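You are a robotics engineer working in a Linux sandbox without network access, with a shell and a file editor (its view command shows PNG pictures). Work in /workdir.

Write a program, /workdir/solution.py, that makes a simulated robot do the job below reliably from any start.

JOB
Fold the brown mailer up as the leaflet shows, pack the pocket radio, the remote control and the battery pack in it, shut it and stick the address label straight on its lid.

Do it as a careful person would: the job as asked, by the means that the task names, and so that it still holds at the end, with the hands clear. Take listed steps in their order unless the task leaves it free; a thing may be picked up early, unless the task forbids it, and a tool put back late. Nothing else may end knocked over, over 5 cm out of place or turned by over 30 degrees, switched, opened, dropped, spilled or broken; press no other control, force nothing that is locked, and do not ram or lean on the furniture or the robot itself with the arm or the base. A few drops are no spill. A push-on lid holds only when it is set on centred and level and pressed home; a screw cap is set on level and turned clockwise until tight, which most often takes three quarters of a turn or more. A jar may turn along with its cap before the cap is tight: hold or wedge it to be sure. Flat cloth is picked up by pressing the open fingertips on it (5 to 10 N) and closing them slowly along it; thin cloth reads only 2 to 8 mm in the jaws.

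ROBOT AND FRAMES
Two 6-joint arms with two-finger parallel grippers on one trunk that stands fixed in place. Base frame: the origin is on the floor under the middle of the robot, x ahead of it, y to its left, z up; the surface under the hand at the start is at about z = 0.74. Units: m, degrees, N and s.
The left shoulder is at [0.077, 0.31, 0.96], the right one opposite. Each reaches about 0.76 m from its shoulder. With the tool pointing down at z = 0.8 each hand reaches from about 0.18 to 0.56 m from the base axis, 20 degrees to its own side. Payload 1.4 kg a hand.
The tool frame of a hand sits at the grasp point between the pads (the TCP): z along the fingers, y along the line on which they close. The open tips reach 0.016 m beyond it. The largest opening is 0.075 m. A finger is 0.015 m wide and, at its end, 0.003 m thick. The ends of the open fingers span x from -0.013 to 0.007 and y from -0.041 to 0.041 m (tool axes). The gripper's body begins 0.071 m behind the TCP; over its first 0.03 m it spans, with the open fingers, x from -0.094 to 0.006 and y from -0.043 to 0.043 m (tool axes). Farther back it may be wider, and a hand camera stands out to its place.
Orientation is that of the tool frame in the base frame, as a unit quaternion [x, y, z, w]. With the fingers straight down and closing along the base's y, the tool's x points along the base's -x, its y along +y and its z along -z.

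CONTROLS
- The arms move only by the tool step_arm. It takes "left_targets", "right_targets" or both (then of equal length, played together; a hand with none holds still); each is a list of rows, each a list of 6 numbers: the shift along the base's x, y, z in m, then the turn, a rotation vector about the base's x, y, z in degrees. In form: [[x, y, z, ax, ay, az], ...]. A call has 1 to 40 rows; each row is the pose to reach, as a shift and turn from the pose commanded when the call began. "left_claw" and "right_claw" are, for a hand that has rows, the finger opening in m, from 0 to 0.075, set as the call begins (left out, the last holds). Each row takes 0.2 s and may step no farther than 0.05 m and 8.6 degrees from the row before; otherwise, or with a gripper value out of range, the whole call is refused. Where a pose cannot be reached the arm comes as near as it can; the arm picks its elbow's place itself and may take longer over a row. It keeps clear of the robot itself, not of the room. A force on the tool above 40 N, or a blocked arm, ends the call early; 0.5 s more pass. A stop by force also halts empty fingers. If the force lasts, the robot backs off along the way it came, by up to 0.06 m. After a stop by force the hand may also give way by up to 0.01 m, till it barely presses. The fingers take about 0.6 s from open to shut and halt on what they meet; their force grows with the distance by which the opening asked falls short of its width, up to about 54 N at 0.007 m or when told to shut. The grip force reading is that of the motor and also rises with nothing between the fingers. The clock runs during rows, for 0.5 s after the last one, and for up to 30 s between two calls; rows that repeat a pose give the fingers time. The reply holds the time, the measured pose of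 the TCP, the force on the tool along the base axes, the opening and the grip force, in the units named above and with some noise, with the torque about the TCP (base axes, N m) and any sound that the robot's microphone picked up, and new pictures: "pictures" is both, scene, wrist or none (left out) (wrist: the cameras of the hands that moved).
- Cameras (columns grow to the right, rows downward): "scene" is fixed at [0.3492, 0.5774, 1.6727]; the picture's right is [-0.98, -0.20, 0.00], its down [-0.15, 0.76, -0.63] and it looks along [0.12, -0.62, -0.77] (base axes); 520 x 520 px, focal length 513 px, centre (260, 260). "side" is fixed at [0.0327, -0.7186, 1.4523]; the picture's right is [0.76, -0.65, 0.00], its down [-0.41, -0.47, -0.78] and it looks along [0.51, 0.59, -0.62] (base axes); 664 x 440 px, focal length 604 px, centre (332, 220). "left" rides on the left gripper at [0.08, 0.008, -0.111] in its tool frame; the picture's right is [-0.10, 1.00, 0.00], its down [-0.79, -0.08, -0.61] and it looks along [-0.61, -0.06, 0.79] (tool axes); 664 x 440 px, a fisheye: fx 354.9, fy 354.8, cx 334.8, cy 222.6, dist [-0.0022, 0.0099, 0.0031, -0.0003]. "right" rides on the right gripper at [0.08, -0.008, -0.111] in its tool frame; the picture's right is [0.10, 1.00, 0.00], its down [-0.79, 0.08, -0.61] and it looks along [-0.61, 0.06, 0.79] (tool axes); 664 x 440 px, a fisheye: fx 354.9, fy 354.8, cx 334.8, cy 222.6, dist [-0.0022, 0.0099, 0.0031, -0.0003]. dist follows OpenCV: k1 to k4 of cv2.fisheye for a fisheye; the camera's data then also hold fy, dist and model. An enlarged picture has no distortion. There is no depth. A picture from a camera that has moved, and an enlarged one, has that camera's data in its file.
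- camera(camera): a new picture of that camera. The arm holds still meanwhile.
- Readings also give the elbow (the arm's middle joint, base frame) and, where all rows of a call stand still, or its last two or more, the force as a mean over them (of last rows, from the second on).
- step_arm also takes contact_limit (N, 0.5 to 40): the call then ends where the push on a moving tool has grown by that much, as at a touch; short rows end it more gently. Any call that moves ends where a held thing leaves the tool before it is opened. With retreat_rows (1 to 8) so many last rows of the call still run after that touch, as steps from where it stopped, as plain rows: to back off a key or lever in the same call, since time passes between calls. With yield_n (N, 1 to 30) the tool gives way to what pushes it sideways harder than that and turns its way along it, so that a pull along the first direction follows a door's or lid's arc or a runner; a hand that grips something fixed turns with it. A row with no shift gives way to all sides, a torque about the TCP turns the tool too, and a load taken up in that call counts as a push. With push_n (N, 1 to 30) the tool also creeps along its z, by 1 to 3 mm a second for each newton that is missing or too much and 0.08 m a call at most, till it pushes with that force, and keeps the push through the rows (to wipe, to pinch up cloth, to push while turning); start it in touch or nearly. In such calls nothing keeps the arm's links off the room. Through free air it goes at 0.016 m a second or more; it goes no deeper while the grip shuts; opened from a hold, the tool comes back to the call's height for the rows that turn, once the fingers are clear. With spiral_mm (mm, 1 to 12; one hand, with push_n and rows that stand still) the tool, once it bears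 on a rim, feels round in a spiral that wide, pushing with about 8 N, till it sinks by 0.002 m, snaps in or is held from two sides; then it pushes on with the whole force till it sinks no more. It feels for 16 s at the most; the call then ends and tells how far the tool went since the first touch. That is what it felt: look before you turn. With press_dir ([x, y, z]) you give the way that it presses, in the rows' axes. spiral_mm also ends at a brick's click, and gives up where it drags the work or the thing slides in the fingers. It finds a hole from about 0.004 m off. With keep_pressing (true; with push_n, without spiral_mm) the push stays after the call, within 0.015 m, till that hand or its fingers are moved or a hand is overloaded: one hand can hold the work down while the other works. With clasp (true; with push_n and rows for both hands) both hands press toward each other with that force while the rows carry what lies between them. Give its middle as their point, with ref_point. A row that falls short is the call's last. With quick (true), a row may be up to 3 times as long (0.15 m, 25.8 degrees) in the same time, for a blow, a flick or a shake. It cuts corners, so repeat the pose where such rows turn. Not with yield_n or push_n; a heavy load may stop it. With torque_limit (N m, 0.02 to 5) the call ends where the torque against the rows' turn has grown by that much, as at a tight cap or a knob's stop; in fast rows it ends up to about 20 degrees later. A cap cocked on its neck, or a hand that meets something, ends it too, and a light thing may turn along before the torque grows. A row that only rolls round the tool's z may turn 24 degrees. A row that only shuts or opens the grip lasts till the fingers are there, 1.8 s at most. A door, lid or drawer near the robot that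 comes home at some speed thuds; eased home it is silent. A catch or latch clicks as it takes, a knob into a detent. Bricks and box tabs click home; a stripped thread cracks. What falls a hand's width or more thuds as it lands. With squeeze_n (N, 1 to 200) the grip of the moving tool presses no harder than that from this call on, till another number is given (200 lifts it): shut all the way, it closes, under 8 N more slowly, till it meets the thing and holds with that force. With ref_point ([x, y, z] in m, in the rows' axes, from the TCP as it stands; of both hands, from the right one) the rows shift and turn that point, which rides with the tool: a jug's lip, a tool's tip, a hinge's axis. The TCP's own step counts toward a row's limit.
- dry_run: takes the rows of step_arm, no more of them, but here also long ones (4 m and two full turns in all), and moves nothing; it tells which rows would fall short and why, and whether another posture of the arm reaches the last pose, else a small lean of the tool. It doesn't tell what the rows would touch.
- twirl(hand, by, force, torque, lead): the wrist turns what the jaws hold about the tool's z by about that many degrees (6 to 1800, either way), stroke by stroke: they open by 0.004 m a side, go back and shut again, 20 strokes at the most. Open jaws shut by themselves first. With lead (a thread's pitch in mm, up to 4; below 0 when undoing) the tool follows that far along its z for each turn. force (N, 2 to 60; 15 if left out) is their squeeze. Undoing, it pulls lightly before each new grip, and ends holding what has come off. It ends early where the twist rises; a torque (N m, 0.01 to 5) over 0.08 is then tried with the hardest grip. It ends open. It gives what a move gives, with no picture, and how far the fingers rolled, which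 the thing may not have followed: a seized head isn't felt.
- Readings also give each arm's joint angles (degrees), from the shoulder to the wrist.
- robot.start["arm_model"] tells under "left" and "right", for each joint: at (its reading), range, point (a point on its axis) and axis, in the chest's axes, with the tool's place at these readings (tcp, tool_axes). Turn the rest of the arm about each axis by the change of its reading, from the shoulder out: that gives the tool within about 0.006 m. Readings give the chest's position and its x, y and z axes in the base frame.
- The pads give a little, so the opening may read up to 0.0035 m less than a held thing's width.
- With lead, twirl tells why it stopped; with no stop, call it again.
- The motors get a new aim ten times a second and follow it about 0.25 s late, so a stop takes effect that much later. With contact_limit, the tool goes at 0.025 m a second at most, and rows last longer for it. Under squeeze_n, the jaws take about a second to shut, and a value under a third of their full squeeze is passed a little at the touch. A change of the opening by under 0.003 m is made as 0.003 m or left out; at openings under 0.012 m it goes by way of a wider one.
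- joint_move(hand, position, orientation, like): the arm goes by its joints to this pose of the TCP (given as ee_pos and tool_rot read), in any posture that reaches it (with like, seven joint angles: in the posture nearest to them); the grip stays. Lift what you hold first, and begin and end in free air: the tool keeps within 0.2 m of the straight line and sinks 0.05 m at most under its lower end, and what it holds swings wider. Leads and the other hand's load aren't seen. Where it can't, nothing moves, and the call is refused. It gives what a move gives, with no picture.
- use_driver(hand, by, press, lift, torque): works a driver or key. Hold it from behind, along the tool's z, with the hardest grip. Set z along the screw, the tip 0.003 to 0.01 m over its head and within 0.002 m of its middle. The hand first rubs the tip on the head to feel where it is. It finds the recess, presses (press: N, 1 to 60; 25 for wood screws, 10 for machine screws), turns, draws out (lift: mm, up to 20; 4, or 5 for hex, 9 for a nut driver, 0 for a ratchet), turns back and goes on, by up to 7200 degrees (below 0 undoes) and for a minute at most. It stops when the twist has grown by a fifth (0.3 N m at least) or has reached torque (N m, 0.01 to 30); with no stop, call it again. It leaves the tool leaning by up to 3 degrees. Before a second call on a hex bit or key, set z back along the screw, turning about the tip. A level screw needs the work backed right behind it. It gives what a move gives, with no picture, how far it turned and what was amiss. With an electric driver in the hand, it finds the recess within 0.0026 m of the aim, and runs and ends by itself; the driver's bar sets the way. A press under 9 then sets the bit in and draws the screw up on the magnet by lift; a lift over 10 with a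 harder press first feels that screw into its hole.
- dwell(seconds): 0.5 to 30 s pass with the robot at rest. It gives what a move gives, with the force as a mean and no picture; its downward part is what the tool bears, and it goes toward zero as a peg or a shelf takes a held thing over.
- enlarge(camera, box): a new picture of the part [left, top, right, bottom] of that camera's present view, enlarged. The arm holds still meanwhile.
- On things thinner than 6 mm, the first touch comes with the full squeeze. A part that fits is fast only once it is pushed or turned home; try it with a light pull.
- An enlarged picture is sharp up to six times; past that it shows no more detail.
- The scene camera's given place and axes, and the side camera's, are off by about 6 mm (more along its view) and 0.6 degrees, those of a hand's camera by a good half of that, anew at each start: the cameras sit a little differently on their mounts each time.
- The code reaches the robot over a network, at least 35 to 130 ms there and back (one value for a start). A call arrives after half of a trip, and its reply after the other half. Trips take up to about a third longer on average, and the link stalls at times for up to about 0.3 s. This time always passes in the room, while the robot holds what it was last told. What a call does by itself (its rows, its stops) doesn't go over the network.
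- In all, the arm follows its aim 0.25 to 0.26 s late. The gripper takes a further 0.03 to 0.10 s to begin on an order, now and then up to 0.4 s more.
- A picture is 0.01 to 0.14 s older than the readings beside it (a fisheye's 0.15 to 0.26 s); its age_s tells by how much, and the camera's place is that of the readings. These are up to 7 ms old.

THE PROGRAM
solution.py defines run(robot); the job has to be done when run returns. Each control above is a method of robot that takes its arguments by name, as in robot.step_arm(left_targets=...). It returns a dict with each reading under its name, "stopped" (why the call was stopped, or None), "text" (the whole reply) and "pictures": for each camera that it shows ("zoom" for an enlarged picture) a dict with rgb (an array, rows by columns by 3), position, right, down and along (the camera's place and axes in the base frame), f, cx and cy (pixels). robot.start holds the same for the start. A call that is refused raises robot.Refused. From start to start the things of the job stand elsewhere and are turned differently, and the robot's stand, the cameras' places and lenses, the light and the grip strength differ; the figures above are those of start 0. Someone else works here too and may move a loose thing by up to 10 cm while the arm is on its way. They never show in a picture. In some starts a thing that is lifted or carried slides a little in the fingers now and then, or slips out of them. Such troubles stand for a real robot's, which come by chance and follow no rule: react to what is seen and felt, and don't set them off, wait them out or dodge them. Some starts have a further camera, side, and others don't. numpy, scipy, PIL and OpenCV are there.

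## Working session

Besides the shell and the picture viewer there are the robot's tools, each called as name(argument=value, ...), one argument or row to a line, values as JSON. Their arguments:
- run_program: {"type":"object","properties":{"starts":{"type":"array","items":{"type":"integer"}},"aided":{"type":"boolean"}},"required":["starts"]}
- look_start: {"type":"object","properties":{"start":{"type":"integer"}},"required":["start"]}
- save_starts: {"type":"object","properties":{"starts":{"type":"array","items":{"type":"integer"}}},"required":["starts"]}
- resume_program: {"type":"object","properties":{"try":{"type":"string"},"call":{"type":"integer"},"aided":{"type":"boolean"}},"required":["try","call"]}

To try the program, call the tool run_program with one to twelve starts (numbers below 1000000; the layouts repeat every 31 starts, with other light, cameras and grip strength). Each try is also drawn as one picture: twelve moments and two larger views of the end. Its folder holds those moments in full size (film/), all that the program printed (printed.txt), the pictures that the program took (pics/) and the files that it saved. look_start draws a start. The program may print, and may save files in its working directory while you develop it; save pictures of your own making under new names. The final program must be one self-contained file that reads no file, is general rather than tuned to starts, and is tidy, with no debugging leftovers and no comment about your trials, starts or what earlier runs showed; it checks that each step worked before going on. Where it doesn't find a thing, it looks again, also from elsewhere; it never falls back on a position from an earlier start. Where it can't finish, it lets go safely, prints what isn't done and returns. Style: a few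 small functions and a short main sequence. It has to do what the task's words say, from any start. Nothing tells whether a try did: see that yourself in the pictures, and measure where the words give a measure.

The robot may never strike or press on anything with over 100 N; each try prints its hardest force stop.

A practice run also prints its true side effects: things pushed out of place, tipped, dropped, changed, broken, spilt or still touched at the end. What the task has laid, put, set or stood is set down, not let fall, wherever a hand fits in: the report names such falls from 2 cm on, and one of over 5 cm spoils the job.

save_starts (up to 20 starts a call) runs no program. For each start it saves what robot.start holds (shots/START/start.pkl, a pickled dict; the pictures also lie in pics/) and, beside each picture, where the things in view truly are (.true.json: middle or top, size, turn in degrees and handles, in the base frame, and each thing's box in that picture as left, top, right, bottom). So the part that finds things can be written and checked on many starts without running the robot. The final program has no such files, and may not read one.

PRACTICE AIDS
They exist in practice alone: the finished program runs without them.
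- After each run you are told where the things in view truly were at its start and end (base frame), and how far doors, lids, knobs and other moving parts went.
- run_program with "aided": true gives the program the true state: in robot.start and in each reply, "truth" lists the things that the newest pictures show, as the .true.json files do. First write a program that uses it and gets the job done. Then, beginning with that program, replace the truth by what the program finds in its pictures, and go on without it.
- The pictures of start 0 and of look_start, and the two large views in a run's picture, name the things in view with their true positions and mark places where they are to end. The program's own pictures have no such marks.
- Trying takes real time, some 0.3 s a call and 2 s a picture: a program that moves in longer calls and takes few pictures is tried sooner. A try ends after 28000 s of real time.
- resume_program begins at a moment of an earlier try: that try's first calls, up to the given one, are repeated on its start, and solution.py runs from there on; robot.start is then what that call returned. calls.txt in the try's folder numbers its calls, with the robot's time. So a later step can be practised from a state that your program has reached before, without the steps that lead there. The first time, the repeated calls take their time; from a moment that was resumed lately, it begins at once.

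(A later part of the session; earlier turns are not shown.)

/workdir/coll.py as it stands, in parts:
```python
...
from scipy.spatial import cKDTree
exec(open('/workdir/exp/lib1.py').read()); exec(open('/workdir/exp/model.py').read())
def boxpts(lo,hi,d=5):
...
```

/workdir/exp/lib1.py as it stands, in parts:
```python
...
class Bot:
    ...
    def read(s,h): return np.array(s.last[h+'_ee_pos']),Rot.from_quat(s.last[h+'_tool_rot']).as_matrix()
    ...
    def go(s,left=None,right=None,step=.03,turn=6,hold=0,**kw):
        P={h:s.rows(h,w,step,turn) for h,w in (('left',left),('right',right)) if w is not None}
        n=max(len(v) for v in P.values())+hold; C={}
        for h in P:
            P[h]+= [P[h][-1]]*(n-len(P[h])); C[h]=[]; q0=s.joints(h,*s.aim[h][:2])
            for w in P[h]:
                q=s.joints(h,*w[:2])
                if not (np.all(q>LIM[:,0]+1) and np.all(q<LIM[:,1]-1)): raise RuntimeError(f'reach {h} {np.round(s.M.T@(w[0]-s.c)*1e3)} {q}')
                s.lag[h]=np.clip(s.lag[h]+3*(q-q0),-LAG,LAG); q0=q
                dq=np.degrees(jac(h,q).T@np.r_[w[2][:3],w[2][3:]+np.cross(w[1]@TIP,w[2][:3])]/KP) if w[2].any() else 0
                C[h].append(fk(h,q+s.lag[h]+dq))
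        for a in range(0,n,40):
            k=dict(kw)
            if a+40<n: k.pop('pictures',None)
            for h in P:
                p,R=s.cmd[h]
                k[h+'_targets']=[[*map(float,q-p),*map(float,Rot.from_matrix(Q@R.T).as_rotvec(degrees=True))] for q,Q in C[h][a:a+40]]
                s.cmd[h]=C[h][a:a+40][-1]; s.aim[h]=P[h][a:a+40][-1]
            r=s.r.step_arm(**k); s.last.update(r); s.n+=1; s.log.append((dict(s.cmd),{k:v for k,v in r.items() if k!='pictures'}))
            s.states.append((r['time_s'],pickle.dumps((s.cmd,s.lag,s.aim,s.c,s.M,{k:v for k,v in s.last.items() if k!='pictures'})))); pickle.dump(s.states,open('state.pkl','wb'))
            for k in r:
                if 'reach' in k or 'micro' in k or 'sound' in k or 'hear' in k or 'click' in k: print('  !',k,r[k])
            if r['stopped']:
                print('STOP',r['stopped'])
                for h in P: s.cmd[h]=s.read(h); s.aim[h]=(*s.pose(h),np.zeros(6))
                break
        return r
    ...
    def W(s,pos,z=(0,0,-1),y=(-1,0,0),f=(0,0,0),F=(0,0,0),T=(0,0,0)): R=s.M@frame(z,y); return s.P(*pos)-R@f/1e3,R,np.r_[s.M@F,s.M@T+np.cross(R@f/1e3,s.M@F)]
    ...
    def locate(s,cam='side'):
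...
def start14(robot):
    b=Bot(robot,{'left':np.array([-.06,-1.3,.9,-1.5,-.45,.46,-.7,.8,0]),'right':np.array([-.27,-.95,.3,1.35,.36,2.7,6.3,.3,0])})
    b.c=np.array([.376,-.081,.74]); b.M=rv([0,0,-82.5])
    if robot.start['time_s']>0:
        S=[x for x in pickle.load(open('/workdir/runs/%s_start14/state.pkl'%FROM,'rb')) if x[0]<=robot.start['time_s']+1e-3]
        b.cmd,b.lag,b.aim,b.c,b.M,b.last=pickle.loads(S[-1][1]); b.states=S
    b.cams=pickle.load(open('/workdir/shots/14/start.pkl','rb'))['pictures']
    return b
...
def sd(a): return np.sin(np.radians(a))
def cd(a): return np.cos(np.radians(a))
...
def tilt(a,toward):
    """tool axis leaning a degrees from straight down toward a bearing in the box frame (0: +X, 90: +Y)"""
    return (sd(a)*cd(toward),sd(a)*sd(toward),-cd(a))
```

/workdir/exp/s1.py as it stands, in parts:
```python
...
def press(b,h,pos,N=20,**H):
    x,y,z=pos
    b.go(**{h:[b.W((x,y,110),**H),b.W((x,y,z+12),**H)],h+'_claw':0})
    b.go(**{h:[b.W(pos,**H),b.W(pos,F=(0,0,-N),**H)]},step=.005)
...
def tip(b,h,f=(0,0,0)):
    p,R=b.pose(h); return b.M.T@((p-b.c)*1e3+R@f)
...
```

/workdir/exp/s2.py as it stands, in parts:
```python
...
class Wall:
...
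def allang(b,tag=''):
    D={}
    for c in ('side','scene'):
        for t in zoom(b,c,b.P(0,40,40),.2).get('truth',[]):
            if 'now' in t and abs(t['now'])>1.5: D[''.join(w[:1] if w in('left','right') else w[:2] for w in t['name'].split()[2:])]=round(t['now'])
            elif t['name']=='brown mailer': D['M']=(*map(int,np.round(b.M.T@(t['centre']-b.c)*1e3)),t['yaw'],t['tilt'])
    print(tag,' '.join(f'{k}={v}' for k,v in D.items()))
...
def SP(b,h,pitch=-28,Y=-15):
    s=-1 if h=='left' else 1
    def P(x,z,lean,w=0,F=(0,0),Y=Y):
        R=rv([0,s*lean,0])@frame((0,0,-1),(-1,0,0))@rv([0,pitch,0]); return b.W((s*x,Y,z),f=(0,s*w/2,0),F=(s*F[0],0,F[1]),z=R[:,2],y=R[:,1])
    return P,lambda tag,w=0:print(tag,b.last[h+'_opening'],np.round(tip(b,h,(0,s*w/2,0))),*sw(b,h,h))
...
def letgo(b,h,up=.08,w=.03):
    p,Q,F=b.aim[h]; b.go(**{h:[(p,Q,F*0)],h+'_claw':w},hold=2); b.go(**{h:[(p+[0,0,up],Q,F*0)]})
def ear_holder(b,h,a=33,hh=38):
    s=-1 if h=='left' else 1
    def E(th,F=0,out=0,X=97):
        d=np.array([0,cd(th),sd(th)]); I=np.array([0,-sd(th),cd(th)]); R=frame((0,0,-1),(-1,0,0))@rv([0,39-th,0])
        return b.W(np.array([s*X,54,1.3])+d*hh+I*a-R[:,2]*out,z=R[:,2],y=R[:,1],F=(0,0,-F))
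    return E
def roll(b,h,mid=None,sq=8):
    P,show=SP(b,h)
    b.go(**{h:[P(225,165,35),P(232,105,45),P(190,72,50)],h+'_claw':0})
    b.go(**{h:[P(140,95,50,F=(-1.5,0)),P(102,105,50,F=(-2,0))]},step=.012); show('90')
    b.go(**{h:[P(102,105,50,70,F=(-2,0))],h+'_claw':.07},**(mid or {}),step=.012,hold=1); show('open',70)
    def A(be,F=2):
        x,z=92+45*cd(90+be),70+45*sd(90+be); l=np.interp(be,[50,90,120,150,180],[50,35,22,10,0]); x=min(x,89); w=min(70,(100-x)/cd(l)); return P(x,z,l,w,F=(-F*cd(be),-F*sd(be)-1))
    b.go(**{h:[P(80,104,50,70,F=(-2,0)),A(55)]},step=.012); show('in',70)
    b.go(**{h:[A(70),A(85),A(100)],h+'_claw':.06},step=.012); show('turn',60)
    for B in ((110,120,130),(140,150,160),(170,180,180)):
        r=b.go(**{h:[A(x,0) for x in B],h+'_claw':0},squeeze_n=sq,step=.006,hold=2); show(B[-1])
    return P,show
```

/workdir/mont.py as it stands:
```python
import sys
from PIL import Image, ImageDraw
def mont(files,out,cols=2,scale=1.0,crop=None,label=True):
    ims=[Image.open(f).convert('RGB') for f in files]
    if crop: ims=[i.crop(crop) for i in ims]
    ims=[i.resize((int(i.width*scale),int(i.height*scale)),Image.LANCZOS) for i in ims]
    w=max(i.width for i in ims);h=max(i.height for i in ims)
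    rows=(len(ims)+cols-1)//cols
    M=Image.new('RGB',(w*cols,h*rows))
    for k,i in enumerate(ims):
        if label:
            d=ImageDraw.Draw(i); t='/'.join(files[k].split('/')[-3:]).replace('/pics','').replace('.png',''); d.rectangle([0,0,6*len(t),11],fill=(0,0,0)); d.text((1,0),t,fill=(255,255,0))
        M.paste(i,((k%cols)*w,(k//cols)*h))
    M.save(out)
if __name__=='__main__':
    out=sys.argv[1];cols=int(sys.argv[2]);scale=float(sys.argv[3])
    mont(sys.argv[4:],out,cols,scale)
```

View /workdir/v/a.png

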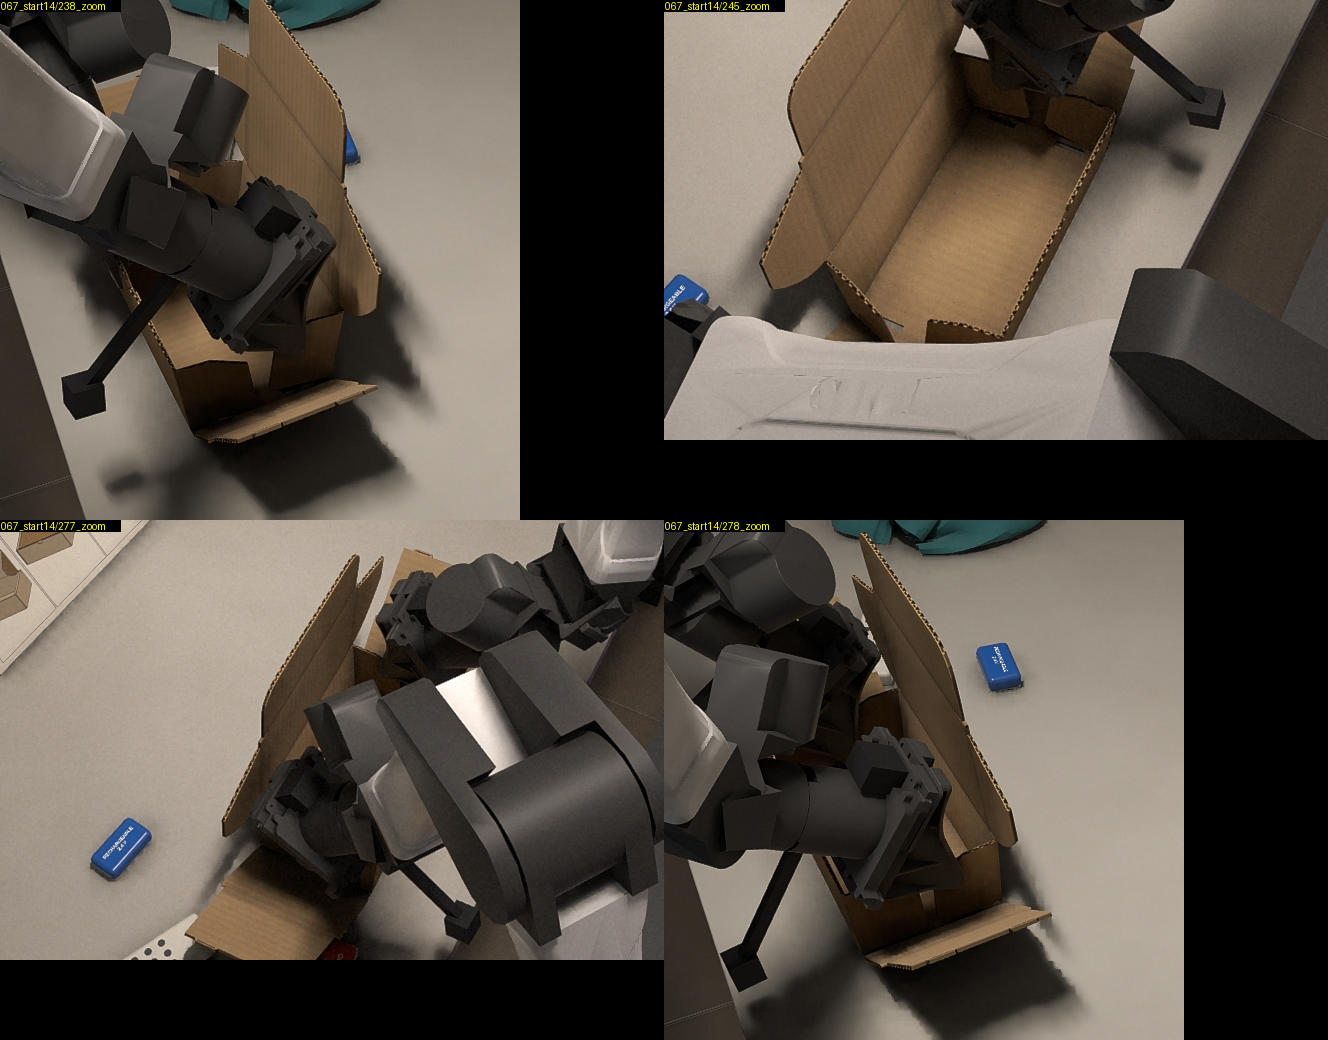

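```bash
cd /workdir; sed -n '194,212p' runs/067_start14/calls.txt | tr '\n' ';'; python3 - <<'E'
s=open('exp/s2.py').read()
s=s.replace("b.go(**{h:[P(225,165,35),P(232,105,45),P(190,72,50)],h+'_claw':0})","b.go(**{h:[P(235,165,35),P(250,100,45),P(240,55,50),P(195,50,50),P(180,85,50)],h+'_claw':0})")
open('exp/s2.py','w').write(s)
E
cat > exp/e28.py <<'E'
FROM='067'
def run(robot):
    b=start14(robot); W=b.W; E=ear_holder(b,'right',a=24,hh=42)
    P,show=roll(b,'left',dict(right=[E(96,18,X=96)])); allang(b)
    P,show=SP(b,'left',-40,22)
    b.go(left=[P(95,26,0)],left_claw=.016,hold=3); show('loose')
    b.go(left=[P(95,25,0)],left_claw=0,squeeze_n=3,hold=8); show('sq3')
    for F in (10,20,28): b.go(left=[P(95,19,0,F=(0,-F))],hold=2); show(F); print(b.last['left_ft_force'])
    allang(b)
E
./mk e28 207
```

```text
194 259.8 s step_arm;195 261.1 s step_arm;196 263.5 s step_arm;197 263.6 s enlarge;198 263.7 s enlarge;199 266.2 s step_arm;200 267.2 s step_arm;201 269.0 s step_arm;202 270.5 s step_arm;203 275.0 s step_arm;204 275.1 s enlarge;205 275.2 s enlarge;206 275.2 s enlarge;207 275.3 s enlarge;208 277.7 s step_arm;209 280.1 s step_arm;210 280.1 s enlarge;211 281.5 s step_arm;212 281.6 s enlarge;dry ok 29 calls
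```

resume_program(
  try="runs/067_start14",
  call=207,
  aided=true,
)

```text
start 14: the program ran to its end; ended at 299 s after 29 calls; force stops 0; side effects: ml box right front ear is still touched; ml box right back ear is still touched; ml box left side is still touched; ml box left inner is still touched; ml box front is still touched; picture: runs/068_start14/film.png
truly, at the start (base frame, m): brown mailer middle [0.376, -0.081, 0.741], turned -82.0 degrees; pocket radio middle [0.334, 0.216, 0.748], turned -82.0 degrees; brown mailer inside top [0.38, -0.08, 0.743], turned -82.0 degrees; remote control middle [0.462, 0.275, 0.748], turned -116.0 degrees; battery pack middle [0.545, 0.192, 0.748], turned -96.0 degrees; address label middle [0.449, -0.428, 0.815], turned -71.0 degrees; brown mailer front wall middle [0.289, -0.093, 0.741], turned to 0.0 degrees (shut 90.0, open 0.0); brown mailer right front ear middle [0.306, -0.21, 0.741], turned to -0.0 degrees (shut 90.0, open 0.0); brown mailer right outer wall middle [0.393, -0.212, 0.741], turned to -0.0 degrees (shut 90.0, open 0.0); brown mailer left front ear middle [0.274, 0.025, 0.741], turned to -0.0 degrees (shut 90.0, open 0.0); brown mailer right wall top middle [0.398, -0.249, 0.741], turned to 0.0 degrees (shut 90.0, open 0.0); brown mailer back wall middle [0.463, -0.069, 0.741], turned to -0.0 degrees (shut 90.0, open 0.0); brown mailer left outer wall middle [0.358, 0.05, 0.741], turned to -0.0 degrees (shut 90.0, open 0.0); brown mailer right back ear middle [0.477, -0.187, 0.741], turned to 0.0 degrees (shut 90.0, open 0.0); brown mailer right inner wall middle [0.403, -0.286, 0.741], turned to 0.0 degrees (shut 90.0, open 0.0); brown mailer left wall top middle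 [0.353, 0.087, 0.741], turned to 0.0 degrees (shut 90.0, open 0.0)
truly, at the end (base frame, m): brown mailer middle [0.399, 0.031, 0.741], turned -93.0 degrees; pocket radio middle [0.336, 0.222, 0.748], turned -84.0 degrees; remote control middle [0.462, 0.275, 0.748], turned -116.0 degrees; battery pack middle [0.545, 0.192, 0.748], turned -96.0 degrees; address label middle [0.449, -0.428, 0.815], turned -71.0 degrees; brown mailer left inner wall middle [0.403, 0.114, 0.778], turned to 76.3 degrees (shut 90.0, open 0.0); brown mailer left outer wall middle [0.404, 0.13, 0.776], turned to 89.1 degrees (shut 90.0, open 0.0); brown mailer left front ear middle [0.372, 0.128, 0.775], turned to 89.4 degrees (shut 90.0, open 0.0); brown mailer right back ear middle [0.424, -0.068, 0.774], turned to 83.9 degrees (shut 90.0, open 0.0); brown mailer right outer wall middle [0.392, -0.096, 0.76], turned to 31.9 degrees (shut 90.0, open 0.0); brown mailer left wall top middle [0.404, 0.127, 0.81], turned to 88.7 degrees (shut 90.0, open 0.0); brown mailer left back ear middle [0.434, 0.124, 0.774], turned to 89.4 degrees (shut 90.0, open 0.0); brown mailer right front ear middle [0.361, -0.067, 0.775], turned to 78.5 degrees (shut 90.0, open 0.0); brown mailer right wall top middle [0.39, -0.128, 0.779], turned to 1.1 degrees (shut 90.0, open 0.0); brown mailer right lid wing middle [0.442, -0.084, 0.861], turned to 0.2 degrees (shut 90.0, open 0.0); brown mailer right inner wall middle [0.389, -0.158, 0.8], turned to 1.2 degrees (shut 90.0, open 0.0)
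truly, parts that move: brown mailer front wall turns from 90 (shut) to 0 (open) degrees: 0 at the start, 0 to 92.6 on the way, 84 at the end; brown mailer right front ear turns from 90 (shut) to 0 (open) degrees: -0 at the start, -0 to 87.9 on the way, 78.5 at the end; brown mailer right outer wall turns from 90 (shut) to 0 (open) degrees: -0 at the start, -0 to 43.6 on the way, 31.9 at the end; brown mailer left front ear turns from 90 (shut) to 0 (open) degrees: -0 at the start, -0 to 90 on the way, 89.4 at the end; brown mailer right wall top turns from 90 (shut) to 0 (open) degrees: 0 at the start, 0 to 1.3 on the way, 1.1 at the end; brown mailer back wall turns from 90 (shut) to 0 (open) degrees: -0 at the start, -0 to 79.1 on the way, 78 at the end; brown mailer left outer wall turns from 90 (shut) to 0 (open) degrees: -0 at the start, -0 to 90.4 on the way, 89.1 at the end; brown mailer right back ear turns from 90 (shut) to 0 (open) degrees: 0 at the start, 0 to 89.4 on the way, 83.9 at the end
90 0.0 [-98. -14. 111.] [90.3, 5.7, 4.5, 89.9, None, None, None] 84.6 144.2
open 0.0703 [-100.  -19.  106.] [90.0, 5.5, 4.8, 89.5, 89.5, None, None] 85.3 144.3
in 0.0703 [-58. -16.  91.] [90.4, 58.8, 10.6, 90.0, 90.0, None, None] 26.9 96.7
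turn 0.0602 [-53. -15.  59.] [90.3, 94.8, 10.6, 89.9, 89.8, None, None] 24.5 49.9
130 0.0358 [-86. -14.  33.] [90.3, 98.3, 44.1, 89.8, 89.8, None, None] 49.2 13.2
160 0.0235 [-91. -13.  28.] [90.0, 97.8, 62.9, 89.5, 89.5, None, None] 68.7 3.0
180 0.0238 [-92. -12.  28.] [90.0, 97.8, 62.9, 89.5, 89.5, None, None] 68.7 3.0
 M=(-4, 2, 1, -86.0, 0) lfrea=90 linwa=63 rbaea=89 louwa=90 lwato=98 rouwa=43 rfrea=84 lbaea=90
loose 0.0238 [-95.  15.  28.] [89.6, 95.1, 67.0, 89.5, 89.5, None, None] 70.2 2.9
sq3 0.0238 [-95.  16.  28.] [89.8, 92.3, 70.5, 89.5, 89.5, None, None] 71.0 2.9
10 0.0252 [-94.  19.  17.] [89.5, 88.6, 76.0, 89.4, 89.5, None, None] 73.1 2.9
[-2.1, 1.4, 14.0]
20 0.0258 [-93.  19.  12.] [89.1, 88.7, 76.3, 89.4, 89.4, None, None] 73.6 2.9
[-2.7, 1.6, 21.4]
28 0.026 [-96.  14.   6.] [89.1, 88.7, 76.3, 89.4, 89.4, None, None] 73.6 2.9
[-1.4, 2.0, 27.8]
 M=(-3, 16, 1, -93.0, 0) linwa=76 louwa=89 lfrea=89 rbaea=84 rouwa=32 lwato=89 lbaea=89 rfrea=78
```

```bash
cd /workdir; sed -n '208,236p' runs/068_start14/calls.txt | tr '\n' ';'; cat > exp/e29.py <<'E'
FROM='068'
def run(robot):
    b=start14(robot); W=b.W; P,show=SP(b,'left')
    for z,sq in ((30,15),(34,15),(36,25),(34,25)):
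        b.go(left=[P(94,z,0)],left_claw=0,squeeze_n=sq,hold=3); show((z,sq))
    P,show=SP(b,'left',-35,22)
    b.go(left=[P(95,30,0)],left_claw=.014,hold=3); show('loose')
    b.go(left=[P(95,27,0)],left_claw=0,squeeze_n=4,hold=8); show('sq4')
    for F in (10,20,28): b.go(left=[P(95,17,0,F=(0,-F))],hold=2); show(F); print(b.last['left_ft_force'])
    allang(b)
E
./mk e29 222
```

```text
208 278.5 s step_arm;209 280.6 s step_arm;210 280.7 s enlarge;211 282.1 s step_arm;212 282.1 s enlarge;213 283.7 s step_arm;214 283.8 s enlarge;215 285.2 s step_arm;216 285.2 s enlarge;217 287.1 s step_arm;218 287.1 s enlarge;219 288.7 s step_arm;220 288.8 s enlarge;221 290.4 s step_arm;222 290.4 s enlarge;223 290.5 s enlarge;224 290.6 s enlarge;225 292.1 s step_arm;226 292.2 s enlarge;227 294.6 s step_arm;228 294.6 s enlarge;229 296.2 s step_arm;230 296.2 s enlarge;231 297.8 s step_arm;232 297.9 s enlarge;233 299.3 s step_arm;234 299.3 s enlarge;235 299.4 s enlarge;236 299.4 s enlarge;dry ok 20 calls
```

resume_program(
  try="runs/068_start14",
  call=222,
  aided=true,
)

```text
start 14: the program ran to its end; ended at 306 s after 20 calls; force stops 0; side effects: ml box is still touched; ml box right front ear is still touched; ml box right back ear is still touched; ml box left side is still touched; ml box left inner is still touched; ml box front is still touched; picture: runs/069_start14/film.png
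truly, at the start (base frame, m): brown mailer middle [0.376, -0.081, 0.741], turned -82.0 degrees; pocket radio middle [0.334, 0.216, 0.748], turned -82.0 degrees; brown mailer inside top [0.38, -0.08, 0.743], turned -82.0 degrees; remote control middle [0.462, 0.275, 0.748], turned -116.0 degrees; battery pack middle [0.545, 0.192, 0.748], turned -96.0 degrees; address label middle [0.449, -0.428, 0.815], turned -71.0 degrees; brown mailer front wall middle [0.289, -0.093, 0.741], turned to 0.0 degrees (shut 90.0, open 0.0); brown mailer right front ear middle [0.306, -0.21, 0.741], turned to -0.0 degrees (shut 90.0, open 0.0); brown mailer right outer wall middle [0.393, -0.212, 0.741], turned to -0.0 degrees (shut 90.0, open 0.0); brown mailer left front ear middle [0.274, 0.025, 0.741], turned to -0.0 degrees (shut 90.0, open 0.0); brown mailer right wall top middle [0.398, -0.249, 0.741], turned to 0.0 degrees (shut 90.0, open 0.0); brown mailer back wall middle [0.463, -0.069, 0.741], turned to -0.0 degrees (shut 90.0, open 0.0); brown mailer left outer wall middle [0.358, 0.05, 0.741], turned to -0.0 degrees (shut 90.0, open 0.0); brown mailer right back ear middle [0.477, -0.187, 0.741], turned to 0.0 degrees (shut 90.0, open 0.0); brown mailer right inner wall middle [0.403, -0.286, 0.741], turned to 0.0 degrees (shut 90.0, open 0.0); brown mailer left wall top middle [0.353, 0.087, 0.741], turned to 0.0 degrees (shut 90.0, open 0.0)
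truly, at the end (base frame, m): brown mailer middle [0.396, 0.032, 0.741], turned -92.0 degrees; pocket radio middle [0.336, 0.222, 0.748], turned -84.0 degrees; brown mailer inside top [0.4, 0.031, 0.743], turned -92.0 degrees; remote control middle [0.462, 0.275, 0.748], turned -116.0 degrees; battery pack middle [0.545, 0.192, 0.748], turned -96.0 degrees; address label middle [0.449, -0.428, 0.815], turned -71.0 degrees; brown mailer left front ear middle [0.368, 0.128, 0.775], turned to 89.5 degrees (shut 90.0, open 0.0); brown mailer left outer wall middle [0.4, 0.13, 0.776], turned to 89.9 degrees (shut 90.0, open 0.0); brown mailer right back ear middle [0.423, -0.067, 0.774], turned to 84.7 degrees (shut 90.0, open 0.0); brown mailer left inner wall middle [0.4, 0.123, 0.778], turned to 105.5 degrees (shut 90.0, open 0.0); brown mailer right outer wall middle [0.392, -0.095, 0.76], turned to 33.7 degrees (shut 90.0, open 0.0); brown mailer right front ear middle [0.36, -0.067, 0.775], turned to 79.3 degrees (shut 90.0, open 0.0); brown mailer left back ear middle [0.43, 0.126, 0.774], turned to 89.5 degrees (shut 90.0, open 0.0); brown mailer left wall top middle [0.4, 0.127, 0.81], turned to 74.6 degrees (shut 90.0, open 0.0); brown mailer right wall top middle [0.391, -0.126, 0.781], turned to 1.1 degrees (shut 90.0, open 0.0); brown mailer right lid wing middle [0.442, -0.082, 0.862], turned to 0.2 degrees (shut 90.0, open 0.0)
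truly, parts that move: brown mailer front wall turns from 90 (shut) to 0 (open) degrees: 0 at the start, 0 to 84 on the way, 84 at the end; brown mailer right front ear turns from 90 (shut) to 0 (open) degrees: -0 at the start, -0 to 85.3 on the way, 79.3 at the end; brown mailer right outer wall turns from 90 (shut) to 0 (open) degrees: -0 at the start, -0 to 42.7 on the way, 33.7 at the end; brown mailer left front ear turns from 90 (shut) to 0 (open) degrees: -0 at the start, -0 to 90 on the way, 89.5 at the end; brown mailer right wall top turns from 90 (shut) to 0 (open) degrees: 0 at the start, 0 to 1.3 on the way, 1.1 at the end; brown mailer back wall turns from 90 (shut) to 0 (open) degrees: -0 at the start, -0 to 78 on the way, 78 at the end; brown mailer left outer wall turns from 90 (shut) to 0 (open) degrees: -0 at the start, -0 to 90.4 on the way, 89.9 at the end; brown mailer right back ear turns from 90 (shut) to 0 (open) degrees: 0 at the start, 0 to 89.7 on the way, 84.7 at the end
(30, 15) 0.0224 [-92. -12.  30.] [89.2, 95.7, 66.7, 89.4, 89.4, None, None] 70.6 3.0
(34, 15) 0.0213 [-93. -12.  33.] [89.1, 91.7, 72.1, 89.4, 89.4, None, None] 72.2 3.0
(36, 25) 0.014 [-95. -12.  36.] [90.3, 71.8, 100.7, 89.9, 89.8, None, None] 82.8 2.6
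(34, 25) 0.0087 [-98. -13.  35.] [90.0, 70.1, 110.0, 89.5, 89.5, None, None] 92.0 2.3
loose 0.0148 [-99.  15.  31.] [90.3, 71.4, 101.4, 89.9, 89.8, None, None] 83.2 2.6
sq4 0.0148 [-99.  15.  30.] [90.3, 71.3, 101.5, 89.9, 89.8, None, None] 83.2 2.6
10 0.0123 [-101.   14.    6.] [89.9, 69.4, 109.1, 89.5, 89.5, None, None] 90.1 2.4
[0.7, -0.1, 5.1]
20 0.0123 [-101.   12.    4.] [89.9, 69.4, 109.1, 89.5, 89.5, None, None] 90.1 2.4
[0.1, 0.4, 18.8]
28 0.0101 [-104.    6.   -1.] [89.9, 74.6, 105.6, 89.5, 89.5, None, None] 92.0 1.8
[-0.5, 2.1, 26.8]
 M=(-4, 13, 1, -92.0, 0) lfrea=90 louwa=90 rbaea=85 linwa=106 rouwa=34 rfrea=79 lbaea=90 lwato=75
```

```bash
cd /workdir && python3 mont.py v/a.png 2 1 $(ls runs/069_start14/pics/*.png | tail -3) runs/042_start14/pics/168_zoom.png
```

```text
(no output)
```

View /workdir/v/a.png

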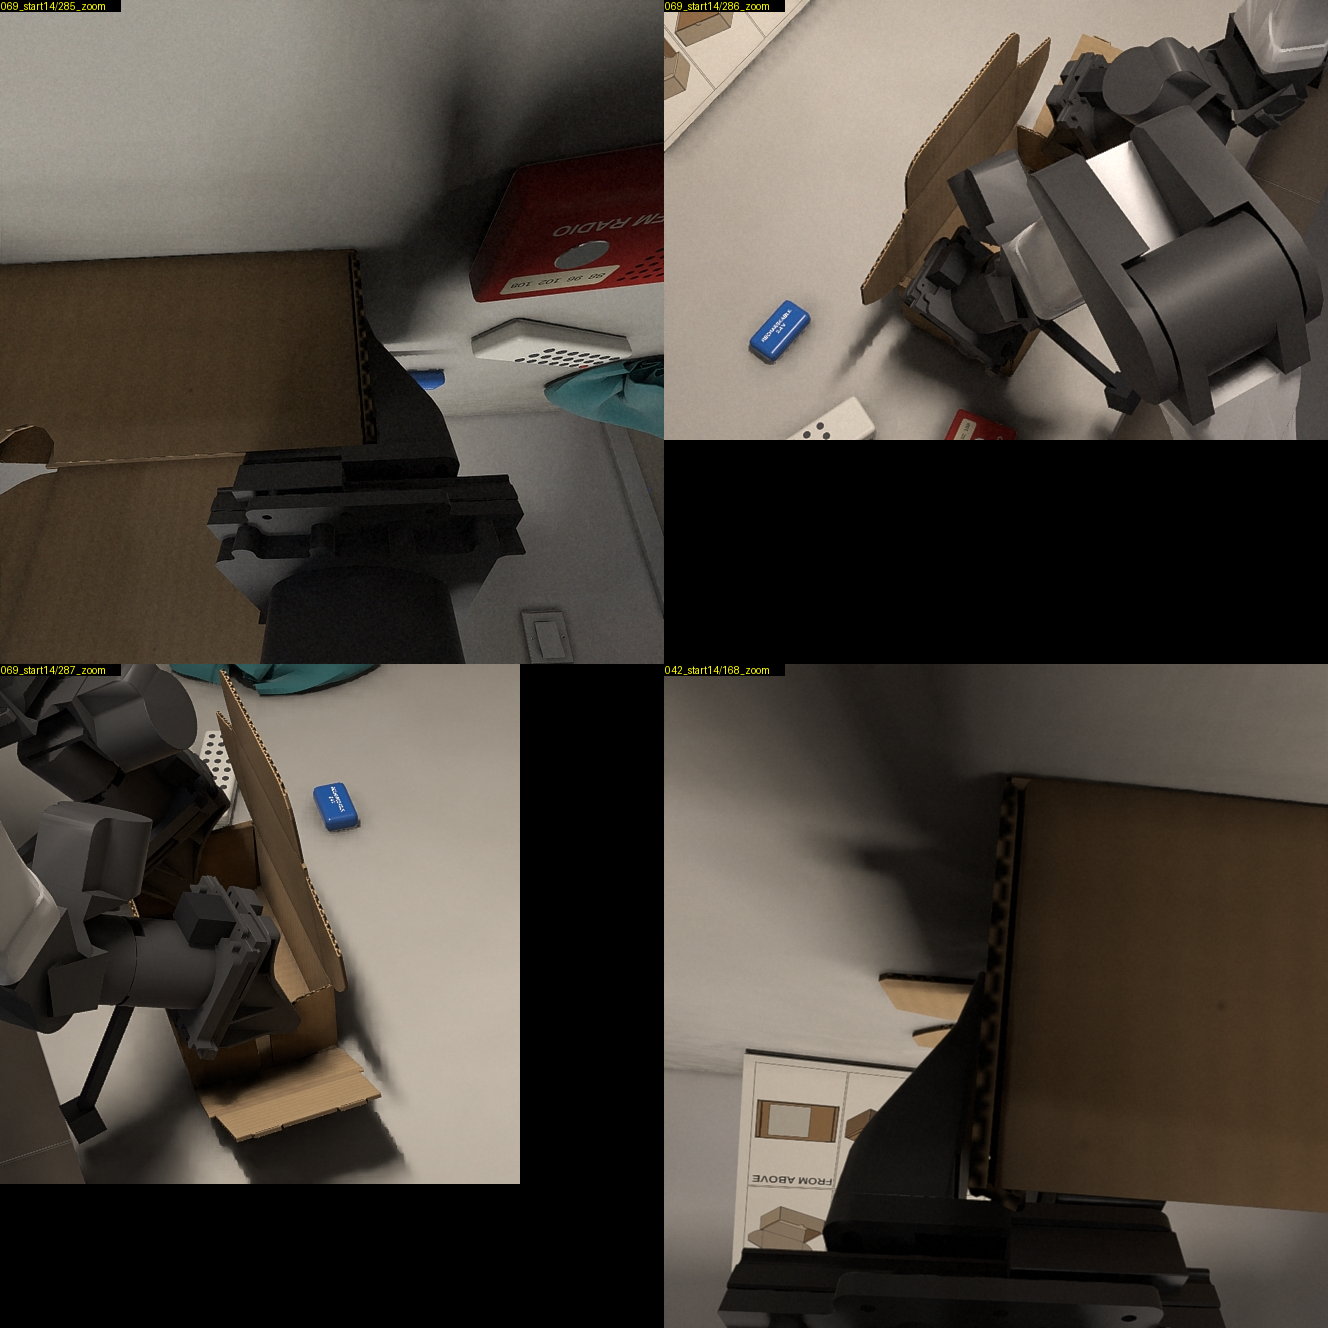

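```bash
cd /workdir && tail -22 runs/069_start14/calls.txt | tr '\n' ';'; cat > exp/e29.py <<'E'
FROM='069'
def run(robot):
    b=start14(robot); W=b.W; b.locate(); X=-tip(b,'left')[0]
    def go(tag,way,**k):
        r=b.go(left=way,**k); print(tag,round(r['left_ft_force'][2]),end=' '); show('')
    P,show=SP(b,'left',-45,25)
    go('loose',[P(X,28,0)],left_claw=.013,hold=3)
    go('sq',[P(95,26,0)],left_claw=0,squeeze_n=20,hold=4)
    go('sq3',[P(95,26,0)],left_claw=0,squeeze_n=3,hold=4)
    for F in (8,16,24,30): go(F,[P(95,19,0,F=(0,-F))],hold=4)
    for sq in (8,16): go(('sq',sq),[P(95,19,0,F=(0,-30))],left_claw=0,squeeze_n=sq,hold=4)
    go('sq3',[P(95,19,0,F=(0,-30))],left_claw=0,squeeze_n=3,hold=4)
    for l in (-4,-8,4): go(('lean',l),[P(95-l*.9,19,l,F=(0,-30))],hold=4)
E
./mk e29 230
```

```text
221 290.4 s step_arm;222 290.4 s enlarge;223 291.8 s step_arm;224 291.9 s enlarge;225 293.2 s step_arm;226 293.3 s enlarge;227 294.7 s step_arm;228 294.7 s enlarge;229 296.1 s step_arm;230 296.2 s enlarge;231 297.8 s step_arm;232 297.8 s enlarge;233 300.2 s step_arm;234 300.2 s enlarge;235 301.8 s step_arm;236 301.9 s enlarge;237 303.5 s step_arm;238 303.5 s enlarge;239 305.4 s step_arm;240 305.5 s enlarge;241 305.6 s enlarge;242 305.6 s enlarge;dry ok 28 calls
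```

resume_program(
  try="runs/069_start14",
  call=230,
  aided=true,
)

```text
start 14: the program ran to its end; ended at 319 s after 28 calls; force stops 0; side effects: ml box right front ear is still touched; ml box right back ear is still touched; ml box left side is still touched; ml box left inner is still touched; ml box left roll is still touched; picture: runs/070_start14/film.png
truly, at the start (base frame, m): brown mailer middle [0.376, -0.081, 0.741], turned -82.0 degrees; pocket radio middle [0.334, 0.216, 0.748], turned -82.0 degrees; brown mailer inside top [0.38, -0.08, 0.743], turned -82.0 degrees; remote control middle [0.462, 0.275, 0.748], turned -116.0 degrees; battery pack middle [0.545, 0.192, 0.748], turned -96.0 degrees; address label middle [0.449, -0.428, 0.815], turned -71.0 degrees; brown mailer front wall middle [0.289, -0.093, 0.741], turned to 0.0 degrees (shut 90.0, open 0.0); brown mailer right front ear middle [0.306, -0.21, 0.741], turned to -0.0 degrees (shut 90.0, open 0.0); brown mailer right outer wall middle [0.393, -0.212, 0.741], turned to -0.0 degrees (shut 90.0, open 0.0); brown mailer left front ear middle [0.274, 0.025, 0.741], turned to -0.0 degrees (shut 90.0, open 0.0); brown mailer right wall top middle [0.398, -0.249, 0.741], turned to 0.0 degrees (shut 90.0, open 0.0); brown mailer back wall middle [0.463, -0.069, 0.741], turned to -0.0 degrees (shut 90.0, open 0.0); brown mailer left outer wall middle [0.358, 0.05, 0.741], turned to -0.0 degrees (shut 90.0, open 0.0); brown mailer right back ear middle [0.477, -0.187, 0.741], turned to 0.0 degrees (shut 90.0, open 0.0); brown mailer right inner wall middle [0.403, -0.286, 0.741], turned to 0.0 degrees (shut 90.0, open 0.0); brown mailer left wall top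 middle [0.353, 0.087, 0.741], turned to 0.0 degrees (shut 90.0, open 0.0)
truly, at the end (base frame, m): brown mailer middle [0.385, 0.031, 0.741], turned -87.0 degrees; pocket radio middle [0.336, 0.222, 0.748], turned -84.0 degrees; remote control middle [0.462, 0.275, 0.748], turned -116.0 degrees; battery pack middle [0.545, 0.192, 0.748], turned -96.0 degrees; address label middle [0.449, -0.428, 0.815], turned -71.0 degrees; brown mailer left inner wall middle [0.38, 0.123, 0.776], turned to 86.4 degrees (shut 90.0, open 0.0); brown mailer left outer wall middle [0.379, 0.13, 0.776], turned to 89.6 degrees (shut 90.0, open 0.0); brown mailer right back ear middle [0.422, -0.062, 0.775], turned to 88.8 degrees (shut 90.0, open 0.0); brown mailer right outer wall middle [0.393, -0.092, 0.765], turned to 42.7 degrees (shut 90.0, open 0.0); brown mailer left wall top middle [0.38, 0.126, 0.809], turned to 94.0 degrees (shut 90.0, open 0.0); brown mailer left front ear middle [0.347, 0.124, 0.776], turned to 89.4 degrees (shut 90.0, open 0.0); brown mailer right front ear middle [0.359, -0.068, 0.776], turned to 84.1 degrees (shut 90.0, open 0.0); brown mailer right wall top middle [0.394, -0.119, 0.79], turned to 1.2 degrees (shut 90.0, open 0.0); brown mailer right lid wing middle [0.443, -0.078, 0.862], turned to 0.2 degrees (shut 90.0, open 0.0); brown mailer right inner wall middle [0.396, -0.145, 0.816], turned to 1.2 degrees (shut 90.0, open 0.0); brown mailer left lid wing middle [0.429, 0.146, 0.861], turned to 0.7 degrees (shut 90.0, open 0.0)
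truly, parts that move: brown mailer front wall turns from 90 (shut) to 0 (open) degrees: 0 at the start, 0 to 85.7 on the way, 85.7 at the end; brown mailer right front ear turns from 90 (shut) to 0 (open) degrees: -0 at the start, -0 to 85.3 on the way, 84.1 at the end; brown mailer right outer wall turns from 90 (shut) to 0 (open) degrees: -0 at the start, -0 to 42.7 on the way, 42.7 at the end; brown mailer left front ear turns from 90 (shut) to 0 (open) degrees: -0 at the start, -0 to 90 on the way, 89.4 at the end; brown mailer right wall top turns from 90 (shut) to 0 (open) degrees: 0 at the start, 0 to 1.3 on the way, 1.2 at the end; brown mailer back wall turns from 90 (shut) to 0 (open) degrees: -0 at the start, -0 to -0 on the way, -0 at the end; brown mailer left outer wall turns from 90 (shut) to 0 (open) degrees: -0 at the start, -0 to 90.4 on the way, 89.6 at the end; brown mailer right back ear turns from 90 (shut) to 0 (open) degrees: 0 at the start, 0 to 89.7 on the way, 88.8 at the end
loose 0  0.0118 [-94.  24.  26.] [89.8, 69.5, 107.6, 89.5, None, None, None] 88.4 2.5
sq 1  0.0087 [-96.  25.  25.] [90.0, 70.0, 110.1, 89.5, None, None, None] 92.0 2.3
sq3 0  0.0087 [-96.  25.  25.] [90.0, 70.0, 110.1, 89.5, None, None, None] 92.0 2.3
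8 15  0.0087 [-97.  24.  21.] [90.0, 71.1, 109.0, 89.5, None, None, None] 92.0 2.2
16 24  0.0087 [-96.  23.  20.] [90.0, 71.7, 108.4, 89.5, None, None, None] 92.0 2.1
24 30  0.0087 [-100.   20.   14.] [89.9, 72.7, 107.4, 89.5, None, None, None] 91.9 2.0
30 35  0.0087 [-102.   18.   13.] [89.8, 74.0, 106.2, 89.5, None, None, None] 92.0 1.9
('sq', 8) 35  0.0087 [-102.   18.   13.] [89.8, 74.9, 105.3, 89.5, None, None, None] 92.0 1.8
('sq', 16) 34  0.0087 [-102.   18.   13.] [89.8, 75.9, 104.4, 89.5, None, None, None] 92.1 1.7
sq3 34  0.0087 [-102.   18.   13.] [89.8, 76.8, 103.5, 89.5, None, None, None] 92.0 1.6
  ! heard click, click
('lean', -4) 33  0.0087 [-98.  19.  13.] [90.4, 81.6, 98.8, 90.0, None, None, None] 92.1 1.0
('lean', -8) 33  0.0109 [-100.   17.   10.] [90.4, 93.9, 86.5, 90.0, None, None, None] 92.0 -0.5
('lean', 4) 29  0.0092 [-101.   18.   10.] [89.6, 94.0, 86.4, 89.4, None, None, None] 92.0 -0.4
```

```bash
cd /workdir
tail -1 runs/070_start14/calls.txt; cat > exp/e30.py <<'E'
FROM='070'
def run(robot):
    b=start14(robot); W=b.W
    letgo(b,'right',0,.025); p,Q,F=b.aim['right']; b.go(right=[(p-Q[:,2]*.1,Q,F),W((150,-15,170),z=tilt(35,160),y=(-1,0,0))])
    P,show=SP(b,'left',-35,10)
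    b.go(left=[P(96,30,0)],left_claw=.03,hold=4); show('free'); allang(b); b.locate(); P,show=SP(b,'left',-35,10)
    b.go(left=[P(95,35,0)],left_claw=0,squeeze_n=200,hold=3); b.go(left=[P(95,35,0,F=(0,-12))]); show('anchor')
    h='right'; P,show=SP(b,h)
    b.go(**{h:[P(235,165,35),P(250,100,45),P(240,55,50),P(195,50,50),P(180,85,50)],h+'_claw':0})
    b.go(**{h:[P(140,95,50,F=(-1.5,0)),P(102,105,50,F=(-2,0))]},step=.012); show('90')
    b.go(**{h:[P(102,105,50,70,F=(-2,0))],h+'_claw':.07},step=.012,hold=1); show('open',70)
    def A(be,F=2):
        x,z=92+45*cd(90+be),70+45*sd(90+be); l=np.interp(be,[50,90,120,150,180],[50,35,22,10,0]); x=min(x,89); w=min(70,(100-x)/cd(l)); return P(x,z+np.interp(be,[100,150,180],[0,6,8]),l,w,F=(-F*cd(be),-F*sd(be)-1))
    b.go(**{h:[P(80,104,50,70,F=(-2,0)),A(55)]},step=.012); show('in',70)
    b.go(**{h:[A(70),A(85),A(100)],h+'_claw':.06},step=.012); show('turn',60)
    for B in ((110,120,130),(140,150,160),(170,180,180)):
        r=b.go(**{h:[A(x,0) for x in B],h+'_claw':0},squeeze_n=20,step=.006,hold=2); show(B[-1])
    for l,F in ((0,8),(-4,12),(-8,12),(-12,12),(-12,20)):
        b.go(**{h:[P(95-l*.6,30,l,F=(0,-F))]},hold=2); show((l,F))
    allang(b)
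E
./mk e30 258
```

```text
258 318.9 s enlarge
dry ok 39 calls
```

resume_program(
  try="runs/070_start14",
  call=258,
  aided=true,
)

```text
start 14: the program ran to its end; ended at 344 s after 39 calls; force stops 0; side effects: ml box right front ear is still touched; ml box left side is still touched; ml box left inner is still touched; ml box front is still touched; ml box lid is still touched; picture: runs/071_start14/film.png
truly, at the start (base frame, m): brown mailer middle [0.376, -0.081, 0.741], turned -82.0 degrees; pocket radio middle [0.334, 0.216, 0.748], turned -82.0 degrees; brown mailer inside top [0.38, -0.08, 0.743], turned -82.0 degrees; remote control middle [0.462, 0.275, 0.748], turned -116.0 degrees; battery pack middle [0.545, 0.192, 0.748], turned -96.0 degrees; address label middle [0.449, -0.428, 0.815], turned -71.0 degrees; brown mailer front wall middle [0.289, -0.093, 0.741], turned to 0.0 degrees (shut 90.0, open 0.0); brown mailer right front ear middle [0.306, -0.21, 0.741], turned to -0.0 degrees (shut 90.0, open 0.0); brown mailer right outer wall middle [0.393, -0.212, 0.741], turned to -0.0 degrees (shut 90.0, open 0.0); brown mailer left front ear middle [0.274, 0.025, 0.741], turned to -0.0 degrees (shut 90.0, open 0.0); brown mailer right wall top middle [0.398, -0.249, 0.741], turned to 0.0 degrees (shut 90.0, open 0.0); brown mailer back wall middle [0.463, -0.069, 0.741], turned to -0.0 degrees (shut 90.0, open 0.0); brown mailer left outer wall middle [0.358, 0.05, 0.741], turned to -0.0 degrees (shut 90.0, open 0.0); brown mailer right back ear middle [0.477, -0.187, 0.741], turned to 0.0 degrees (shut 90.0, open 0.0); brown mailer right inner wall middle [0.403, -0.286, 0.741], turned to 0.0 degrees (shut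 90.0, open 0.0); brown mailer left wall top middle [0.353, 0.087, 0.741], turned to 0.0 degrees (shut 90.0, open 0.0)
truly, at the end (base frame, m): brown mailer middle [0.375, 0.041, 0.741], turned -86.0 degrees; pocket radio middle [0.336, 0.222, 0.748], turned -84.0 degrees; brown mailer inside top [0.379, 0.041, 0.743], turned -86.0 degrees; remote control middle [0.462, 0.275, 0.748], turned -116.0 degrees; battery pack middle [0.545, 0.192, 0.748], turned -96.0 degrees; address label middle [0.449, -0.428, 0.815], turned -71.0 degrees; brown mailer left outer wall middle [0.369, 0.139, 0.776], turned to 89.8 degrees (shut 90.0, open 0.0); brown mailer left inner wall middle [0.369, 0.133, 0.775], turned to 85.8 degrees (shut 90.0, open 0.0); brown mailer left wall top middle [0.369, 0.136, 0.809], turned to 94.6 degrees (shut 90.0, open 0.0); brown mailer left back ear middle [0.4, 0.138, 0.775], turned to 89.5 degrees (shut 90.0, open 0.0); brown mailer left front ear middle [0.338, 0.134, 0.775], turned to 89.5 degrees (shut 90.0, open 0.0); brown mailer right front ear middle [0.349, -0.06, 0.775], turned to 79.3 degrees (shut 90.0, open 0.0); brown mailer right outer wall middle [0.383, -0.087, 0.758], turned to 29.1 degrees (shut 90.0, open 0.0); brown mailer right back ear middle [0.412, -0.055, 0.775], turned to 81.6 degrees (shut 90.0, open 0.0); brown mailer left lid wing middle [0.419, 0.156, 0.862], turned to -0.8 degrees (shut 90.0, open 0.0); brown mailer right wall top middle [0.385, -0.119, 0.776], turned to 0.5 degrees (shut 90.0, open 0.0)
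truly, parts that move: brown mailer front wall turns from 90 (shut) to 0 (open) degrees: 0 at the start, 0 to 87.6 on the way, 87.6 at the end; brown mailer right front ear turns from 90 (shut) to 0 (open) degrees: -0 at the start, -0 to 85.2 on the way, 79.3 at the end; brown mailer right outer wall turns from 90 (shut) to 0 (open) degrees: -0 at the start, -0 to 42.7 on the way, 29.1 at the end; brown mailer left front ear turns from 90 (shut) to 0 (open) degrees: -0 at the start, -0 to 90 on the way, 89.5 at the end; brown mailer right wall top turns from 90 (shut) to 0 (open) degrees: 0 at the start, 0 to 1.2 on the way, 0.5 at the end; brown mailer back wall turns from 90 (shut) to 0 (open) degrees: -0 at the start, -0 to 89 on the way, 89 at the end; brown mailer left outer wall turns from 90 (shut) to 0 (open) degrees: -0 at the start, -0 to 90.4 on the way, 89.8 at the end; brown mailer right back ear turns from 90 (shut) to 0 (open) degrees: 0 at the start, 0 to 89.6 on the way, 81.6 at the end
  ! right hand out of reach, approached as far as the arm can row 4 (row 4: the arm would meet the robot's body; short by 0.016 m and 0.0 degrees)
free 0.03 [-96.   9.  30.] [89.6, 94.7, 84.7, 89.5, 89.5, 87.2, 89.0] 90.8 -0.5
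 M=(-9, -2, 1, -87.0, 0) linwa=85 louwa=90 lwato=95 lbaea=90 lfrea=90 rfrea=79 rouwa=29 bawa=89 frwa=87
anchor 0.0087 [-98.   3.  30.] [89.9, 94.6, 85.8, 89.5, 89.5, None, None] 92.0 -0.5
  ! right hand out of reach, approached as far as the arm can row 1 (row 1: the arm would meet the robot's body; short by 0.007 m and 2.0 degrees)
  ! right hand out of reach, approached as far as the arm can row 1 (row 1: the arm would meet the robot's body; short by 0.012 m and 0.0 degrees)
90 0.0 [122. -47.  86.] [29.3, 0.5, 0.7, 78.8, 81.7, None, None] 223.2 73.1
  ! right hand out of reach, approached as far as the arm can row 1 (row 1: the arm would meet the robot's body; short by 0.026 m and 2.0 degrees)
open 0.07 [ 88. -46.  86.] [29.3, 0.5, 0.7, 78.9, 81.7, None, None] 223.2 73.1
  ! right hand out of reach, approached as far as the arm can row 4 (row 4: the arm would meet the robot's body; short by 0.006 m and 1.0 degrees)
in 0.07 [ 56. -42.  87.] 29.3 0.5 None 78.9 81.7 87.4 None
  ! right hand out of reach, approached as far as the arm can row 4 (row 4: the arm would meet the robot's body; short by 0.008 m and 4.0 degrees)
turn 0.0599 [ 58. -40.  70.] 29.4 0.5 None 79.0 81.7 87.4 None
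130 0.0386 [ 84. -37.  79.] 29.4 0.5 None 79.2 81.7 87.5 None
160 0.0143 [ 88. -38.  77.] 29.4 0.5 None 79.3 81.7 87.6 None
180 0.0 [ 93. -38.  74.] 29.1 0.5 None 79.3 81.6 87.6 None
  ! right hand out of reach, approached as far as the arm can row 1 (row 1: the arm would meet the robot's body; short by 0.008 m and 1.0 degrees)
(0, 8) 0.0 [ 92. -38.  73.] 29.1 0.5 None 79.3 81.6 87.6 None
  ! right hand out of reach, approached as far as the arm can row 1 (row 1: the arm would meet the robot's body; short by 0.011 m and 5.0 degrees)
(-4, 12) 0.0 [ 92. -38.  73.] 29.1 0.5 None 79.3 81.6 87.6 None
(-8, 12) 0.0 [ 92. -38.  74.] 29.1 0.5 None 79.3 81.6 87.6 None
(-12, 12) 0.0 [ 93. -37.  74.] 29.1 0.5 None 79.3 81.6 87.6 None
  ! right hand out of reach, approached as far as the arm can row 1 (row 1: the arm would meet the robot's body; short by 0.01 m and 2.0 degrees)
(-12, 20) 0.0 [ 93. -39.  74.] 29.1 0.5 None 79.3 81.6 87.6 None
 M=(-1, -7, 1, -86.0, 0) louwa=90 linwa=86 lwato=95 lbaea=90 lfrea=90 rfrea=79 rouwa=29 rbaea=82 frwa=88
```

```bash
cd /workdir; python3 - <<'E'
s=open('exp/lib1.py').read()
s=s.replace("""            if r['stopped']:
                print('STOP',r['stopped'])""","""            if r['stopped'] or any('out of reach' in k for k in r):
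                print('STOP',r['stopped'])""")
open('exp/lib1.py','w').write(s)
s=open('exp/e30.py').read()
s=s.replace("b.go(right=[(p-Q[:,2]*.1,Q,F),W((150,-15,170),z=tilt(35,160),y=(-1,0,0))])","P,show=SP(b,'right',-42,15); b.go(right=[P(96,65,0),P(96,110,0,Y=0),W((150,-15,170),z=tilt(35,160),y=(-1,0,0))])")
open('exp/e30.py','w').write(s)
E
./mk e30 258
```

```text
dry ok 39 calls
```

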